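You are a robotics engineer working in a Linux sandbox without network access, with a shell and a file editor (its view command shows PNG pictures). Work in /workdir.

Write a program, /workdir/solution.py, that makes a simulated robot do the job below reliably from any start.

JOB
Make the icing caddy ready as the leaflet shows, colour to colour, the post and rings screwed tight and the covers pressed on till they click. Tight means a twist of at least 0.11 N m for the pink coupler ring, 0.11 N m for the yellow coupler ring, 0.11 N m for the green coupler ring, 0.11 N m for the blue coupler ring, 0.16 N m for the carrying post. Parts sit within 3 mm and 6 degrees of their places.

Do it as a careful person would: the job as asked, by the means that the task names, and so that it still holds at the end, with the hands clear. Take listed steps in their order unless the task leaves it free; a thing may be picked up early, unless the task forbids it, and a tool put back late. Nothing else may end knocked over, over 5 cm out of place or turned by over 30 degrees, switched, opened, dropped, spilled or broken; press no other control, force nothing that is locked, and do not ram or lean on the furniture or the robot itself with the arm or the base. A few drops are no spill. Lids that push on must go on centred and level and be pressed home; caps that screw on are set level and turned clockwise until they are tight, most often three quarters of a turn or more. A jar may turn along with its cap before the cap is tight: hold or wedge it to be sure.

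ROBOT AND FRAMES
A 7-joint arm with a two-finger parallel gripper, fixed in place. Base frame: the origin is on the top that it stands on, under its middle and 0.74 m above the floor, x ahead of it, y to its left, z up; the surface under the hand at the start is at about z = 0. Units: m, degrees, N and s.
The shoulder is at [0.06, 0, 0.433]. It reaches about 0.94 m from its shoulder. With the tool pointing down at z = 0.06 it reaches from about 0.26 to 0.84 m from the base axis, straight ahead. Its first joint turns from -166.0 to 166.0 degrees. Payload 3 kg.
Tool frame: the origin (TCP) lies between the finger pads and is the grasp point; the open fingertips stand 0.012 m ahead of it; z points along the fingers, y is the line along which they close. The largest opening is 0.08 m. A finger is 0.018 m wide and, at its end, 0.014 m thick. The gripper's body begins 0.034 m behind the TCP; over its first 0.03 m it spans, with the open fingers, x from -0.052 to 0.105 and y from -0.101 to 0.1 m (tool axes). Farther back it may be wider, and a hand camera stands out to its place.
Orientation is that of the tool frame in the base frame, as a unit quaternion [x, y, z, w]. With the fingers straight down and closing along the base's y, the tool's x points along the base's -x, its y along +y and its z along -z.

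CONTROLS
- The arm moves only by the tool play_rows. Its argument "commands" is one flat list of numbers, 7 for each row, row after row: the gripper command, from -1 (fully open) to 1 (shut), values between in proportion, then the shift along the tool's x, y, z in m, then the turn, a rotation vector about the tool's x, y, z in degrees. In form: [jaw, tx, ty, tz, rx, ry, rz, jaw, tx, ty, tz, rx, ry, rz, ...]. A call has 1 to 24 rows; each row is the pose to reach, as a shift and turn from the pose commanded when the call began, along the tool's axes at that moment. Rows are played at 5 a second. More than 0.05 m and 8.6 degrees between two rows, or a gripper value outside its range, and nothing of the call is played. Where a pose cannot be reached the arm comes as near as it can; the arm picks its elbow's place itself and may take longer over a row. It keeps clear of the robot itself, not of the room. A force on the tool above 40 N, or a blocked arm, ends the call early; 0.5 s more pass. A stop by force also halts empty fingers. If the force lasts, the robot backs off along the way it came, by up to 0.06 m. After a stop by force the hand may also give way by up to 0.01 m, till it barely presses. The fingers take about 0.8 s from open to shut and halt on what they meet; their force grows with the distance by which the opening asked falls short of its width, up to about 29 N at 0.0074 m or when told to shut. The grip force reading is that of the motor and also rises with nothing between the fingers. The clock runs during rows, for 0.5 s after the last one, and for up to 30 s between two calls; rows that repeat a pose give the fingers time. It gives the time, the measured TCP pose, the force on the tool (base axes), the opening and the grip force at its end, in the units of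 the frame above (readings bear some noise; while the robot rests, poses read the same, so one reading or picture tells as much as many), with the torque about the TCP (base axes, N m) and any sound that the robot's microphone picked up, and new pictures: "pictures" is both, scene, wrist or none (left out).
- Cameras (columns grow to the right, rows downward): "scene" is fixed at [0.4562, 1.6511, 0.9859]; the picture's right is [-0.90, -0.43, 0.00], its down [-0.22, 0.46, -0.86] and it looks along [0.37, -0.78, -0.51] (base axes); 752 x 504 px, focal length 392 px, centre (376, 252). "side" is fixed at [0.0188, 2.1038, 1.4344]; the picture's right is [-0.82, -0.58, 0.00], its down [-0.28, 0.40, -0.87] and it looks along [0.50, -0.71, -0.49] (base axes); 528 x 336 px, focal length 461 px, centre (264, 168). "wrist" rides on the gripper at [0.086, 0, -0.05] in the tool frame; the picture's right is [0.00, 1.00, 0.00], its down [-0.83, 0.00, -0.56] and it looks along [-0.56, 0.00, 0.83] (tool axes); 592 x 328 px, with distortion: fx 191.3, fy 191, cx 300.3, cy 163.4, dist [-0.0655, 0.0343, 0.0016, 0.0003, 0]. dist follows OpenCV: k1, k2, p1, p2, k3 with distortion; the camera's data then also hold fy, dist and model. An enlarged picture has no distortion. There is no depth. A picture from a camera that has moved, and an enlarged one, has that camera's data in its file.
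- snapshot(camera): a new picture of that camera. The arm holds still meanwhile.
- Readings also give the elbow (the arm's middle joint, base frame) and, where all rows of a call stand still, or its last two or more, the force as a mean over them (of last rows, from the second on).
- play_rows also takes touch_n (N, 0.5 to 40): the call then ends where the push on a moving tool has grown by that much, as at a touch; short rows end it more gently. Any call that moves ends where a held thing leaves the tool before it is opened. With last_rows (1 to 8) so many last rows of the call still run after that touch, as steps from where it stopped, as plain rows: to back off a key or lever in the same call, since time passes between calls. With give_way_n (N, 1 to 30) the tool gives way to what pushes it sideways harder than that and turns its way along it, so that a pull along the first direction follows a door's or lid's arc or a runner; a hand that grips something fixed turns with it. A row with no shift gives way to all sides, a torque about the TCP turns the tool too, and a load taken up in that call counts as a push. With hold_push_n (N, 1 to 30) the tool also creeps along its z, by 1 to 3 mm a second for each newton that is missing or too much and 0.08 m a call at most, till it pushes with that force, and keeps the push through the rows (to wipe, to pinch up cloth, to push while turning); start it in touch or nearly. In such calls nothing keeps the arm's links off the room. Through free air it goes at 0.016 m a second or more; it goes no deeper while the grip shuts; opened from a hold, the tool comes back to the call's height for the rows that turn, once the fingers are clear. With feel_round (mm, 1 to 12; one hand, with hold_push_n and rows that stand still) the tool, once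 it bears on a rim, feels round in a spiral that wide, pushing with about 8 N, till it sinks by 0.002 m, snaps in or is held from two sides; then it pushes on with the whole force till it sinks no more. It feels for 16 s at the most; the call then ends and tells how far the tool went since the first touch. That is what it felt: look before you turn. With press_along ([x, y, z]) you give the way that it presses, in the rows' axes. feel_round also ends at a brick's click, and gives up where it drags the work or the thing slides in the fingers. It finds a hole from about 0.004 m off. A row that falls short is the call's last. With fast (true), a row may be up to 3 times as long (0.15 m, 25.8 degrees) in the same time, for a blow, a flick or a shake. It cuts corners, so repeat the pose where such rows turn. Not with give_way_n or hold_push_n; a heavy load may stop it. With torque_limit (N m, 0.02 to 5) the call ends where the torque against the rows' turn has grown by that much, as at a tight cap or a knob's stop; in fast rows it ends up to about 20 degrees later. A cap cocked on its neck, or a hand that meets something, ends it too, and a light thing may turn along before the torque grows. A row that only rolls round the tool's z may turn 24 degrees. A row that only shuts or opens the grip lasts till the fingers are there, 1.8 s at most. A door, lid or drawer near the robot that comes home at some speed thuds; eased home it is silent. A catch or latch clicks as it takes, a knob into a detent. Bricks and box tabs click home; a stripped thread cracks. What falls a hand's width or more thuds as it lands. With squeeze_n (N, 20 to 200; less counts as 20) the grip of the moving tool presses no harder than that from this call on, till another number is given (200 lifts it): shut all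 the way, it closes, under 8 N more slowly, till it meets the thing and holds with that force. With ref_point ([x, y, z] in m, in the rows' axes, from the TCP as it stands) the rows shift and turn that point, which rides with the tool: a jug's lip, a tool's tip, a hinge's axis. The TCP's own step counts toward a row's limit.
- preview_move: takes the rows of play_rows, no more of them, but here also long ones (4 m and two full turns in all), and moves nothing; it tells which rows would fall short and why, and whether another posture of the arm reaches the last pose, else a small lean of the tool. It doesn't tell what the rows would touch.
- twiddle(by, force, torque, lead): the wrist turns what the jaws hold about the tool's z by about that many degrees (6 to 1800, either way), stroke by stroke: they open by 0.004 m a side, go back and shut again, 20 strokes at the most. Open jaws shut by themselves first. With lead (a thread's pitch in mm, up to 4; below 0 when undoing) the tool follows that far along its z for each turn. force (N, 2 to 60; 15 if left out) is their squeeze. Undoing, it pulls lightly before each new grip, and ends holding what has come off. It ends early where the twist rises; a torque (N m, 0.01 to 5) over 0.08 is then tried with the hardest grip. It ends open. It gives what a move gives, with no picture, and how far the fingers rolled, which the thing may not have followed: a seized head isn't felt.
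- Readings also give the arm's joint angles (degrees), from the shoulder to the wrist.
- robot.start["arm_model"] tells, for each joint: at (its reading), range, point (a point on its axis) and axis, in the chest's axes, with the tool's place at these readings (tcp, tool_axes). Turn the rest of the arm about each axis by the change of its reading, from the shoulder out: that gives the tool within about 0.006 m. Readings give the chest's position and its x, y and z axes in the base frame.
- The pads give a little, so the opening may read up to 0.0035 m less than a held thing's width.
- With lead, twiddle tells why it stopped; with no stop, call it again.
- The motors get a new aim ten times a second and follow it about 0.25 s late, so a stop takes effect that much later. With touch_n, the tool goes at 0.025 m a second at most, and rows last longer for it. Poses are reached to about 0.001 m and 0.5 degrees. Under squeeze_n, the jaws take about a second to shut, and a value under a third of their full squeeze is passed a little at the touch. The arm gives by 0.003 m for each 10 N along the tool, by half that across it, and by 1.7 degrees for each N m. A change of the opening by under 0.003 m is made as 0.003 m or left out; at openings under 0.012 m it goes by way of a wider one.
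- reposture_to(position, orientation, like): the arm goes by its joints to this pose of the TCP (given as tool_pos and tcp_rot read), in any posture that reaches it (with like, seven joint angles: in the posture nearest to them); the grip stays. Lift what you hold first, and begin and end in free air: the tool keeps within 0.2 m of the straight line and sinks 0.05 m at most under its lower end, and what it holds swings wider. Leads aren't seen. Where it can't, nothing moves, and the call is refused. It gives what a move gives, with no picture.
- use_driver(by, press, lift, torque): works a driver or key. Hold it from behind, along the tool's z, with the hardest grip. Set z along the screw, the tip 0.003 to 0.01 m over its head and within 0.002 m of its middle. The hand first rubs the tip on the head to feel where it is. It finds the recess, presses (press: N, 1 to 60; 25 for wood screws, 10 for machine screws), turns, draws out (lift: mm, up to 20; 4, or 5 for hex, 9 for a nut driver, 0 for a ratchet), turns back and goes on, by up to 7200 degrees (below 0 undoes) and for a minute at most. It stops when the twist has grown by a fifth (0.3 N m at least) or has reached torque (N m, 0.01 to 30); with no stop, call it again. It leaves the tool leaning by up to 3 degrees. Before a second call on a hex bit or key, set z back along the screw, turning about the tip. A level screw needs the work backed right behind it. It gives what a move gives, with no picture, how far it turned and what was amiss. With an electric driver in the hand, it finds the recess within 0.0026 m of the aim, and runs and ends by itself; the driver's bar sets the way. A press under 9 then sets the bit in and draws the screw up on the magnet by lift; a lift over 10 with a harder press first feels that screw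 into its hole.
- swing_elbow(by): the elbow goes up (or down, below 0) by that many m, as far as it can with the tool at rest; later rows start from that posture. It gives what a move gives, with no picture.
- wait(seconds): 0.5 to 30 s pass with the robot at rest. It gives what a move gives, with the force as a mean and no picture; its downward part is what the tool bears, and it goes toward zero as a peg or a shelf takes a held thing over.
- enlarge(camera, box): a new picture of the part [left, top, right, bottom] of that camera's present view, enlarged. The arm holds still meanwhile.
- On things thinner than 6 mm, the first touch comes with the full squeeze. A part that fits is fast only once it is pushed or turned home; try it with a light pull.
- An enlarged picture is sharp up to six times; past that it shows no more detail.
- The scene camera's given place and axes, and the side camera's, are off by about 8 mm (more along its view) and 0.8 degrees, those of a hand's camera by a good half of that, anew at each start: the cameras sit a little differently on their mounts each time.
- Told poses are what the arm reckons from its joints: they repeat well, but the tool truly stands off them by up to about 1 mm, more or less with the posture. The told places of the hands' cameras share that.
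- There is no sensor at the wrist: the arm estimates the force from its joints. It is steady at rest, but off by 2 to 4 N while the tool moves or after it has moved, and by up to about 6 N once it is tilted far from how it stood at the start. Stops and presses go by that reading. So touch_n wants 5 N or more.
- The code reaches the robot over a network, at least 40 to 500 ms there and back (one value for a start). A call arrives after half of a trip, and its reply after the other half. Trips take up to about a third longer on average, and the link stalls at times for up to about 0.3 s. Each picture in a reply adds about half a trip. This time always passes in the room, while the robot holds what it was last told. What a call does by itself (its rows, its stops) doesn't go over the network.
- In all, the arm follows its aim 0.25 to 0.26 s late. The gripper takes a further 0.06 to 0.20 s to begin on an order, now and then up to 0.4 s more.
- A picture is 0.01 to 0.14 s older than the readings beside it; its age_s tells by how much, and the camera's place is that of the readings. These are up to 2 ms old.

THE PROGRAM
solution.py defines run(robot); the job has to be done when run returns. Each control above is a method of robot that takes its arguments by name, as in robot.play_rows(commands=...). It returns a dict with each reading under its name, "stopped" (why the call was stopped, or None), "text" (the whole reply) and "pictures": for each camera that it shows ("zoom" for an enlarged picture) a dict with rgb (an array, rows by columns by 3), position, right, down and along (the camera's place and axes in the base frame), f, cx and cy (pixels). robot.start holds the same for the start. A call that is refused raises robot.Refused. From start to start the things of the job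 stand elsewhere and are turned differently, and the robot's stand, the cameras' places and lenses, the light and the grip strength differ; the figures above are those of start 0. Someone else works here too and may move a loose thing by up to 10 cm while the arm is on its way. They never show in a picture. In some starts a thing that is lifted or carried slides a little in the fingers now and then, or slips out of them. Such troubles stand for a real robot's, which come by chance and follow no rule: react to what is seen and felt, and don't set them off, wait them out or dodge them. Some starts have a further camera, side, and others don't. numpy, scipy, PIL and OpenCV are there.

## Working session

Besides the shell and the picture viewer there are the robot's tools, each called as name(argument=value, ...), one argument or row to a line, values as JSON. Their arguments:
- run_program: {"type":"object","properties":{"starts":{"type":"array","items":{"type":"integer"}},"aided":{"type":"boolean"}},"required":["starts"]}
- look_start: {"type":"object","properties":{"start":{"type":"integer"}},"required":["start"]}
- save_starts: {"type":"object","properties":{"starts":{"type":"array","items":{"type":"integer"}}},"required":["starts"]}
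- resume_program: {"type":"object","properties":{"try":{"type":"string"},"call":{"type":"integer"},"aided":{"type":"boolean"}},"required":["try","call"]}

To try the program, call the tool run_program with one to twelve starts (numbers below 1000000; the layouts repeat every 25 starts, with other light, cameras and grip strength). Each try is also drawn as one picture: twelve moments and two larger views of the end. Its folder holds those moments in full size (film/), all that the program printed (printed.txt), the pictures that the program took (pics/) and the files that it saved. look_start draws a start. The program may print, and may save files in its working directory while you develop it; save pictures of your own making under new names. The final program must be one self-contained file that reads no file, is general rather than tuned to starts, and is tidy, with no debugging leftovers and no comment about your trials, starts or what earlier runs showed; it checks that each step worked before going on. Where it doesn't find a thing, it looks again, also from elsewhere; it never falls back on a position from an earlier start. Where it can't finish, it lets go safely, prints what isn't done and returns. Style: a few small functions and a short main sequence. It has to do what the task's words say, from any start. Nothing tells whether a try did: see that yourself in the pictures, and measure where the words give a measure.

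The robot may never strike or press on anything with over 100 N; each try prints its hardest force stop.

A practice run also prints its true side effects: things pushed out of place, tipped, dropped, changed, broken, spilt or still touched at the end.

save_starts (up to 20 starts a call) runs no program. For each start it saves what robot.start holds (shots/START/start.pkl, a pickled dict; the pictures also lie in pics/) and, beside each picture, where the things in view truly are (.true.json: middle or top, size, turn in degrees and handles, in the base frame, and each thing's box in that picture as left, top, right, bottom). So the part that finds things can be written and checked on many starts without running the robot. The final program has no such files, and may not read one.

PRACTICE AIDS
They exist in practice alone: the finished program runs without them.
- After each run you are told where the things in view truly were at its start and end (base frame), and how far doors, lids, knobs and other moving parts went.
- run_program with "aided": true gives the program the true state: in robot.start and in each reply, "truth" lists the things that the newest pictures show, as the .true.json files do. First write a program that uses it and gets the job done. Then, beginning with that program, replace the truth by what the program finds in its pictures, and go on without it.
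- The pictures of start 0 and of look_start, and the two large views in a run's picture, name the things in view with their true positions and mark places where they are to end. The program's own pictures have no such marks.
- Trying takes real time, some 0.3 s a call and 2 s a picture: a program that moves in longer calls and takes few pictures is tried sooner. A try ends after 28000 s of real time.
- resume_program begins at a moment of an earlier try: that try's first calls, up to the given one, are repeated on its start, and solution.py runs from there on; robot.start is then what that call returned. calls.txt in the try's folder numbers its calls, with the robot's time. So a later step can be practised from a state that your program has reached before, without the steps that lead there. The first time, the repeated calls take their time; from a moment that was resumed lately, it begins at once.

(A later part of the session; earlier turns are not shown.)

```bash
cd /workdir && ls -la . src && wc -l src/*.py
```

```text
.:
total 244
drwxr-xr-x  8 agent agent  4096 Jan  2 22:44 .
drwxr-xr-x 22 root  root   4096 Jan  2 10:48 ..
-rw-r--r--  1 agent agent  2254 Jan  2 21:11 base.py
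-rwxr-xr-x  1 agent agent    44 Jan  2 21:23 build.sh
-rw-r--r--  1 agent agent  4612 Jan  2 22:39 cal.py
-rw-r--r--  1 agent agent   660 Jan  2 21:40 data.py
-rw-r--r--  1 agent agent  2854 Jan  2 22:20 dev.py
-rw-r--r--  1 agent agent  1031 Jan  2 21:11 exp1.py
-rw-r--r--  1 agent agent  2185 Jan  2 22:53 exp10.py
-rw-r--r--  1 agent agent  2431 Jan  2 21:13 exp2.py
-rw-r--r--  1 agent agent  2881 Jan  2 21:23 exp3.py
-rw-r--r--  1 agent agent   339 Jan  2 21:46 exp4.py
-rw-r--r--  1 agent agent  2072 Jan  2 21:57 exp5.py
-rw-r--r--  1 agent agent   634 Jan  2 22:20 exp6.py
-rw-r--r--  1 agent agent   963 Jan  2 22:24 exp7.py
-rw-r--r--  1 agent agent  1218 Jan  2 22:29 exp8.py
-rw-r--r--  1 agent agent  1509 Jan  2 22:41 exp9.py
-rw-r--r--  1 agent agent  3606 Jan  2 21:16 meas.py
-rw-r--r--  1 agent agent  1956 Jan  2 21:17 meas2.py
-rwxr-xr-x  1 agent agent    75 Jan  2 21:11 mk.sh
-rw-r--r--  1 agent agent   918 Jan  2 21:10 mont.py
-rw-r--r--  1 agent agent   685 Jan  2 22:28 ov.py
drwxr-xr-x  2 agent agent  4096 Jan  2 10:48 pics
-rwxr-xr-x  1 agent agent   305 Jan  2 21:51 res.sh
drwxr-xr-x 23 agent agent  4096 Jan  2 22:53 runs
drwxr-xr-x 15 agent agent  4096 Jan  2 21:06 shots
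-rwxr-xr-x  1 agent agent   480 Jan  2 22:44 sl.sh
-rw-r--r--  1 agent agent 80155 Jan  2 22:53 solution.py
drwxr-xr-x  2 agent agent  4096 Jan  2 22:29 src
drwxr-xr-x  3 agent agent  4096 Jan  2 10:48 start0
-rw-r--r--  1 agent agent   971 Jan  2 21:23 t1.py
-rw-r--r--  1 agent agent  1785 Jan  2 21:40 t2.py
-rw-r--r--  1 agent agent  1019 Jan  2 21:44 t3.py
-rw-r--r--  1 agent agent  1329 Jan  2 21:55 t4.py
-rw-r--r--  1 agent agent  1221 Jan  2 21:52 t5.py
-rw-r--r--  1 agent agent   727 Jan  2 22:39 t6.py
drwxr-xr-x  3 agent agent  4096 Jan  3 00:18 tmp
-rw-r--r--  1 agent agent   644 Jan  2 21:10 truth_list.py
-rw-r--r--  1 agent agent   609 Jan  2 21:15 util.py

src:
total 104
drwxr-xr-x 2 agent agent  4096 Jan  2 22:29 .
drwxr-xr-x 8 agent agent  4096 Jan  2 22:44 ..
-rw-r--r-- 1 agent agent  3384 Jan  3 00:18 a_geom.py
-rw-r--r-- 1 agent agent  6120 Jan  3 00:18 b_arm.py
-rw-r--r-- 1 agent agent  8945 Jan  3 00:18 c_shapes.py
-rw-r--r-- 1 agent agent 12619 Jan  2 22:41 d_view.py
-rw-r--r-- 1 agent agent  6879 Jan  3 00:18 e_world.py
-rw-r--r-- 1 agent agent  5368 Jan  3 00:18 f_plan.py
-rw-r--r-- 1 agent agent  8486 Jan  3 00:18 g_find.py
-rw-r--r-- 1 agent agent  8667 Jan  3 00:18 h_cell.py
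-rw-r--r-- 1 agent agent 10384 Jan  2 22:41 i_hand.py
-rw-r--r-- 1 agent agent  3998 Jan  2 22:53 j_seat.py
  106 src/a_geom.py
  130 src/b_arm.py
  169 src/c_shapes.py
  234 src/d_view.py
  135 src/e_world.py
   99 src/f_plan.py
  155 src/g_find.py
  141 src/h_cell.py
  191 src/i_hand.py
   73 src/j_seat.py
 1433 total
```

```bash
cd /workdir && cat src/a_geom.py src/b_arm.py src/c_shapes.py
```

```text
"""Assembles the icing caddy: post, bottles, tips, rings and covers, in the leaflet's order.

Lengths are in metres and angles in degrees. A pose is a 4 x 4 matrix in the base frame. A part's
own frame has its origin in the middle of its foot or mouth and its z along its axis.
"""
import collections
import copy
import functools
import itertools

import cv2
import numpy as np
from scipy import ndimage
from scipy.spatial.transform import Rotation

MM = 0.001
X, Y, Z = np.eye(3)
COLOURS = ("pink", "yellow", "green", "blue")


class Trouble(Exception):
    """A step went otherwise than planned."""


# ---------------------------------------------------------------- geometry

def norm(v):
    return np.linalg.norm(v, axis=-1)


def unit(v):
    return v / np.maximum(norm(v), 1e-12)[..., None]


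def pose(position=(0, 0, 0), axes=np.eye(3)):
    position, axes = np.asarray(position, float), np.asarray(axes, float)
    result = np.zeros(np.broadcast_shapes(position.shape[:-1], axes.shape[:-2]) + (4, 4))
    result[..., :3, :3], result[..., :3, 3], result[..., 3, 3] = axes, position, 1
    return result


def turn(axis, degrees):
    """The pose, or poses, turned about an axis through the origin."""
    vectors = np.asarray(degrees, float)[..., None] * axis
    matrices = Rotation.from_rotvec(vectors.reshape(-1, 3), degrees=True).as_matrix()
    return pose(axes=matrices.reshape(vectors.shape + (3,)))


def turn_between(first, second):
    """The rotation vector, in base axes and degrees, that takes one pose's axes to another's."""
    change = second[..., :3, :3] @ np.swapaxes(first[..., :3, :3], -1, -2)
    return Rotation.from_matrix(change).as_rotvec(degrees=True)


def inverse(frame):
    return np.linalg.inv(frame)


def carry(frame, points):
    """Points given in a frame, as they lie outside it."""
    return np.asarray(points) @ np.swapaxes(frame[..., :3, :3], -1, -2) + (
        frame[..., None, :3, 3] if frame.ndim > 2 else frame[:3, 3])


def shifted(frame, offset):
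    return pose(offset) @ frame


def heading(vector):
    return np.degrees(np.arctan2(vector[..., 1], vector[..., 0]))


def lean(frame):
    """The angle between a frame's z and the vertical."""
    return np.degrees(np.arccos(np.clip(frame[..., 2, 2], -1, 1)))


def wrap(angle, period=360):
    return (angle + period / 2) % period - period / 2


def hand_down(yaw, tilt=0):
    """A hand that points down, its camera looking toward yaw and its fingers tilted that way."""
    return turn(Z, yaw) @ turn(Y, 180 - np.asarray(tilt))


def spun_like(frame, like):
    """A frame turned about its own z to lie as nearly as it can like another."""
    axes = frame[:3, :3].T @ like[:3, :3]
    return frame @ turn(Z, np.degrees(np.arctan2(axes[1, 0] - axes[0, 1], axes[0, 0] + axes[1, 1])))


def line_of_poses(first, last, step, step_degrees=7.5):
    shift, vector = last[:3, 3] - first[:3, 3], turn_between(first, last)
    count = int(max(norm(shift) / step, norm(vector) / step_degrees)) + 1
    shares = np.arange(1, count + 1) / count
    axes = turn(unit(vector), shares * norm(vector))[:, :3, :3] @ first[:3, :3]
    return pose(first[:3, 3] + shares[:, None] * shift, axes)


def grid(*ranges):
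    return np.array(list(itertools.product(*ranges)), float)


def spaced(low, high, step):
    return np.linspace(low, high, int(np.ceil(abs(high - low) / step - 1e-6)) + 1)


# ---------------------------------------------------------------- the arm

class Kinematics:
    """The arm's joints, for judging beforehand which poses it reaches and how it then stands."""

    def __init__(self, start):
        model, chest = start["arm_model"], np.array(start["chest position"])
        self.zero = np.array(model["at"])
        self.points, self.axes = np.array(model["point"]) + chest, unit(np.array(model["axis"]))
        self.tool = pose(model["tcp"] + chest, np.array(model["tool_axes"]).T)
        self.low, self.high = np.array(model["range"]).T + np.array([[2], [-2]])
        self.low[3] += 20

    def chain(self, joints):
        """The tool's poses and the joints' points and axes for rows of joint angles."""
        frame, points, axes = pose(np.zeros((len(joints), 3))), [], []
        for point, axis, angle in zip(self.points, self.axes, (joints - self.zero).T):
            points.append(carry(frame, point[None])[:, 0])
            axes.append(frame[:, :3, :3] @ axis)
            frame = frame @ pose(point) @ turn(axis, angle) @ pose(-point)
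        return frame @ self.tool, np.stack(points, 1), np.stack(axes, 1)

    def first_guess(self, goals):
        bearing = heading(goals[:, :3, 3] - 0.2 * goals[:, :3, 2])
        roll = wrap(bearing - heading(goals[:, :3, 1]) + 90 + 45) - 45
        joints = np.tile([0.0, 30, 0, 100, 0, 45, 0], (len(goals), 1))
        joints[:, 0], joints[:, 6] = bearing, roll
        return joints

    def solve(self, goals, joints=None, rounds=40):
        """Joint angles for tool poses, with the elbow kept up, and which poses they reach."""
        joints = self.first_guess(goals) if joints is None else joints + np.zeros((len(goals), 7))
        for done in range(rounds):
            tool, points, axes = self.chain(joints)
            error = np.hstack([goals[:, :3, 3] - tool[:, :3, 3], 0.3 * np.radians(turn_between(tool, goals))])
            rates = np.concatenate([np.cross(axes, tool[:, None, :3, 3] - points), 0.3 * axes], 2)
            wish = np.radians(joints) * [0, 0, -0.3, 0, 0, 0, 0] * (done < rounds - 6)
            rest = error - np.einsum("njk,nj->nk", rates, wish)
            square = np.swapaxes(rates, 1, 2) @ rates + 3e-4 * np.eye(6)
            step = np.degrees(wish + (rates @ np.linalg.solve(square, rest[..., None]))[..., 0])
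            step /= np.maximum(1, np.abs(step).max(1, keepdims=True) / 20)
            joints = np.clip(joints + step, self.low, self.high)
        return joints, norm(error) < 1 * MM

    def slack(self, joints):
        """How many degrees the joint nearest to its limit has left."""
        return np.minimum(joints - self.low, self.high - joints).min(-1)

    def link_points(self, joints):
        """Points along the forearm and wrist; the links lie within LINK_RADIUS of them."""
        _, points, axes = self.chain(joints)
        elbow, wrist, flange, side = points[:, 3], points[:, 5], points[:, 6], 0.055 * axes[:, 5]
        forearm = [wrist + share * (elbow - wrist) + sign * side
                   for share in (0, 0.2, 0.4, 0.6, 0.8) for sign in (-1, 0, 1)]
        return np.stack(forearm + [flange - 0.107 * axes[:, 6]], 1)


LINK_RADIUS = 0.06


class Arm:
    """Moves the tool to poses in the base frame and keeps the newest readings."""

    def __init__(self, robot):
        self.robot, self.kinematics = robot, Kinematics(robot.start)
        self.jaw, self.sounds = -1.0, ""
        self.read(robot.start)

    def read(self, reply):
        self.reply = reply
        self.sounds += str(reply.get("heard", ""))
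        self.tool = pose(reply["tool_pos"], Rotation.from_quat(reply["tcp_rot"]).as_matrix())
        self.joints, self.width = np.array(reply["joint angles"]), reply["width"]
        return reply

    def play(self, poses, jaws=None, **options):
        """Plays tool poses as rows, over several calls if need be, until one is stopped."""
        jaws = [self.jaw] * len(poses) if jaws is None else jaws
        for first in range(0, len(poses), 24):
            changes = inverse(self.tool) @ np.array(poses[first:first + 24])
            rows = np.column_stack([jaws[first:first + 24], changes[:, :3, 3], turn_between(np.eye(4), changes)])
            if self.read(self.robot.play_rows(commands=rows.ravel().tolist(), **options))["stopped"]:
                break
        return self.reply

    def move(self, goal, step=0.04, **options):
        return self.play([*line_of_poses(self.tool, goal, step), goal, goal], **options)

    def reach(self, goal, step=0.04):
        """Goes straight to a pose through free air."""
        for _ in range(3):
            self.move(goal, step)
            self.check_free()
            if self.off(goal) < 3 * MM:
                return
        raise Trouble(f"the arm fell short of a pose ({self.reply['stopped']})")

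    def check_free(self):
        if self.reply["stopped"] and "reach" not in self.reply["stopped"]:
            raise Trouble(f"the arm was stopped on its way ({self.reply['stopped']})")

    def off(self, goal):
        return norm(goal[:3, 3] - self.tool[:3, 3]) + 0.002 * norm(turn_between(self.tool, goal))

    def swing(self, goal, joints):
        """Goes by the joints to a high pose, in the given posture."""
        orientation = Rotation.from_matrix(goal[:3, :3]).as_quat()
        self.read(self.robot.reposture_to(position=goal[:3, 3].tolist(), orientation=orientation.tolist(),
                                          like=joints.tolist()))

    def set_width(self, width):
        """Sets the opening that the fingers take during the next rows."""
        self.jaw = float(np.clip(1 - width / 0.04, -1, 1))

    def open(self, width):
        self.set_width(width)
        self.play([self.tool] * 2)

    def shut(self):
        self.jaw = 1.0
        self.play([self.tool] * 2)

    def withdraw(self, width, rise=0.05):
        """Opens the fingers and rises."""
        self.set_width(width)
        goal = shifted(self.tool, Z * rise)
        self.play([self.tool, self.tool, *line_of_poses(self.tool, goal, 0.02), goal, goal])
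        self.check_free()


# ---------------------------------------------------------------- shapes

def edge_rows(points, tangents, first, second, rounding=0.0, crease=False):
    """Rows of point, tangent, the normals of the two faces that meet there, rounding and crease."""
    columns = np.broadcast_arrays(points, tangents, first, second)
    return np.hstack([*columns, np.tile([rounding, crease], (len(points), 1))])


def straight_edge(start, end, first=Z, second=Z, step=4 * MM, **kind):
    start, end = np.array(start, float), np.array(end, float)
    shares = spaced(0, 1, step / norm(end - start))[1:-1, None]
    return edge_rows(start + shares * (end - start), unit(end - start), first, second, **kind)


def outline(corners, step):
    return np.vstack([straight_edge(a, b, step=step, crease=True)
                      for a, b in zip(corners, np.roll(corners, -1, 0))])


def rectangle(x_range, y_range, z=0.0):
    return np.array([[x_range[i], y_range[j], z] for i, j in ((0, 0), (1, 0), (1, 1), (0, 1))])


def around(angles, radial, height=0.0):
    angles = np.radians(angles)
    return np.stack(np.broadcast_arrays(radial * np.cos(angles), radial * np.sin(angles), height), -1)


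def lathe_edges(profile, creases, step):
    """The edges of a turned shape: its rims, and lines along its sides that may form its outline."""
    sides = np.diff(profile, axis=0)
    normals, rows = unit(sides[:, ::-1] * [1, -1]), []
    for index in range(1, len(profile) - 1):
        angles = spaced(0, 360, np.degrees(step / profile[index, 0]))[:-1]
        rows.append(edge_rows(around(angles, *profile[index]), around(angles + 90, 1),
                              around(angles, *normals[index - 1]), around(angles, *normals[index]),
                              crease=index in creases))
    angles = np.arange(0, 360, 7.5)
    for corner, side, normal in zip(profile, sides, normals):
        count = int(norm(side) / step) if side[1] > 0 else 0
        for share in (np.arange(count) + 0.5) / max(count, 1):
            rows.append(edge_rows(around(angles, *(corner + share * side)), around(angles, *unit(side)),
                                  around(angles - 3.75, *normal), around(angles + 3.75, *normal)))
    return np.vstack(rows)


class Shape:
    """Something with known edges."""

    def __init__(self, edges, length=0.0):
        self.edges, self.length = edges, length
        self.middle = Z * length / 2

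    def inside(self, points):
        return np.zeros(points.shape[:-1], bool)

    def above(self, height):
        """The same shape with only the edges that lie above a height."""
        upper = copy.copy(self)
        upper.edges = self.edges[self.edges[:, 2] > height]
        return upper

    def seen_edges(self, eye):
        """Points and tangents of the edges that an eye, given in the shape's frame, sees."""
        sight = eye - self.edges[:, :3]
        facing = [np.einsum("nk,nk->n", sight, self.edges[:, k:k + 3]) for k in (6, 9)]
        chosen = (facing[0] * facing[1] < 0) | (self.edges[:, 13] > 0)
        rows, sight = self.edges[chosen], unit(sight[chosen])
        outward = unit(np.cross(rows[:, 3:6], sight))
        outward *= np.sign(np.einsum("nk,nk->n", outward, rows[:, 6:9] + rows[:, 9:12]))[:, None]
        points = rows[:, :3] + rows[:, 12:13] * outward
        steps = np.geomspace(1.5 * MM, max(self.length, 0.04), 16)
        shown = ~self.inside(points[:, None] + steps[:, None] * sight[:, None]).any(1)
        return points[shown], rows[shown, 3:6]


class Turned(Shape):
    """A round part. Its profile, in mm, runs up the outside; a bore is given from its mouth on."""

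    def __init__(self, profile, creases, bore=(), step=2.5 * MM):
        self.profile = np.array(profile) * MM
        self.bore = np.array(bore or [(0, 0)]) * MM
        super().__init__(lathe_edges(self.profile, creases, step), self.profile[-1, 1])
        self.radius = self.profile[:, 0].max()
        self.skin = np.vstack([around(spaced(0, 360, np.degrees(MM / max(r, MM))), r, h)
                               for a, b in zip(self.profile, self.profile[1:])
                               for r, h in a + spaced(0, 1, MM / norm(b - a))[:, None] * (b - a)])
        self.hulls = [np.vstack([around(np.arange(0, 360, 15), *corner) for corner in ends])
                      for ends in zip(self.profile, self.profile[1:])]
        self.paint = np.vstack([around(np.arange(0, 360, 30), 0.85 * self.radius, share * self.length)
                                for share in (0.25, 0.75)])

    def inside(self, points):
        radius, height, skin = norm(points[..., :2]), points[..., 2], 0.3 * MM
        outer = np.interp(height, self.profile[1:-1, 1], self.profile[1:-1, 0])
        inner = np.interp(height, self.bore[:, 1], self.bore[:, 0], right=0)
        return ((height > self.profile[0, 1] + skin) & (height < self.length - skin)
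                & (radius < outer - skin) & (radius > inner + skin * (inner > 0)))


class Bottle(Turned):
    """A square body with rounded edges under a turned neck."""

    HALF, HEIGHT, ROUNDING = 22 * MM, 70 * MM, 6.5 * MM

    def __init__(self, profile, creases):
        super().__init__(profile, creases)
        self.core = np.array([self.HALF, self.HALF, self.HEIGHT / 2]) - self.ROUNDING
        self.centre = Z * self.HEIGHT / 2
        for along, first, second in ((X, Y, Z), (Y, Z, X), (Z, X, Y)):
            for a, b in grid((-1, 1), (-1, 1)):
                ends = [self.centre + self.core * (a * first + b * second + end * along) for end in (-1, 1)]
                edge = straight_edge(*ends, a * first, b * second, rounding=self.ROUNDING)
                self.edges = np.vstack([self.edges, edge])
        box = grid(*[spaced(-half, half, MM) for half in self.core + self.ROUNDING])
        box = box[(np.abs(box) > self.core + self.ROUNDING - MM / 2).any(1)]
        nearest = np.clip(box, -self.core, self.core)
        self.skin = np.vstack([self.skin, self.centre + nearest + self.ROUNDING * unit(box - nearest)])
        corners = self.centre + grid(*[(-1, 1)] * 3) * (self.core + self.ROUNDING)
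        self.radius, self.hulls = self.HALF, self.hulls + [corners]
        self.paint = np.vstack([corners * [0.8, 0.8, 0] + Z * height for height in (0.01, 0.035, 0.06)])

    def inside(self, points):
        beyond = np.maximum(np.abs(points - self.centre) - self.core, 0)
        return super().inside(points) | (norm(beyond) < self.ROUNDING - 0.3 * MM)


SHAPES = {
    "post": Turned([(4, 0), (13, 0), (13, 17), (6, 21), (6, 96), (11, 96), (16, 101), (16, 120.5), (15, 123),
                    (12.5, 124), (0, 124)], creases=(1, 2, 3, 4), step=3 * MM),
    "bottle": Bottle([(0, 70), (17.8, 70), (12.5, 77.8), (12.5, 90.7), (11, 91.5), (8.4, 91.5), (8.4, 98.7),
                      (6.5, 100.8), (0, 100.8)], creases=(1, 2, 5, 6)),
    "tip": Turned([(0, 0), (9, 0), (11.8, 0), (11.8, 1.2), (10.1, 1.2), (10.1, 11), (4.25, 30.6), (2.7, 34.8),
                   (0, 34.8)], creases=(1, 3, 4, 6), step=2 * MM),
    "ring": Turned([(0, 0), (13.4, 0), (17.4, 0), (17.5, 17.4), (10.5, 17.4), (0, 17.4)], creases=(1, 2, 3, 4),
                   bore=[(13.4, 0), (13.4, 13.9), (10.5, 14), (10.5, 17.4)]),
    "cover": Turned([(0, 0), (11.5, 0), (13.9, 0), (13.9, 33.3), (12.7, 35), (0, 35)], creases=(1, 2, 4)),
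}

# The caddy's frame lies at the foot of its stud, with x along the row of pockets and the labels at -y.
CADDY_X, CADDY_Y, CADDY_TOP = (-0.175, 0.175), (-0.051, 0.039), 0.046
POCKETS, POCKET_HALF = (-0.138, -0.058, 0.058, 0.138), 0.0228
LABEL_Y, LABEL_HALF, LABEL_Z = (-0.0455, -0.030), 0.0225, 0.0009
POCKET_RIMS = [rectangle((x - POCKET_HALF, x + POCKET_HALF), (-POCKET_HALF, POCKET_HALF)) for x in POCKETS]
LABELS = [rectangle((x - LABEL_HALF, x + LABEL_HALF), LABEL_Y, LABEL_Z) for x in POCKETS]
CADDY = Shape(np.vstack([outline(rectangle(CADDY_X, CADDY_Y), 10 * MM)]
                        + [outline(corners, 5 * MM) for corners in POCKET_RIMS + LABELS]))

# The hand as boxes in the tool frame: middle, half size (mm) and turn about y. Fingers as when shut.
FINGER = [((0, 7.5, 3), (9, 7.5, 9), 0), ((0, 15.5, -11), (10, 6.5, 5), 0), ((0, 19.5, -25), (11, 7.5, 9), 0)]
HAND = [((0, 0, -46), (20, 103, 12), 0), ((0, 0, -84), (28, 103, 26), 0), ((-42, 0, -64), (11, 16, 18), 0),
        ((92, 0, -67), (12.5, 17, 12.5), -34), ((56, 0, -85), (30, 6, 6), -21), ((0, 0, -150), (46, 46, 40), 0),
        ((-45, -45, -125), (32, 32, 16), 0)]


def box_points(boxes, step):
    """Points on the faces of boxes."""
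    clouds = []
    for middle, half, angle in boxes:
        points = grid(*[spaced(-h, h, step / MM) for h in half])
        points = points[(np.abs(points) >= half).any(1)]
        clouds.append(carry(pose(middle) @ turn(Y, angle), points) * MM)
    return clouds


def finger_clouds(width, step):
    return [(cloud + Y * width / 2) * [1, side, 1] for cloud in box_points(FINGER, step) for side in (-1, 1)]
```

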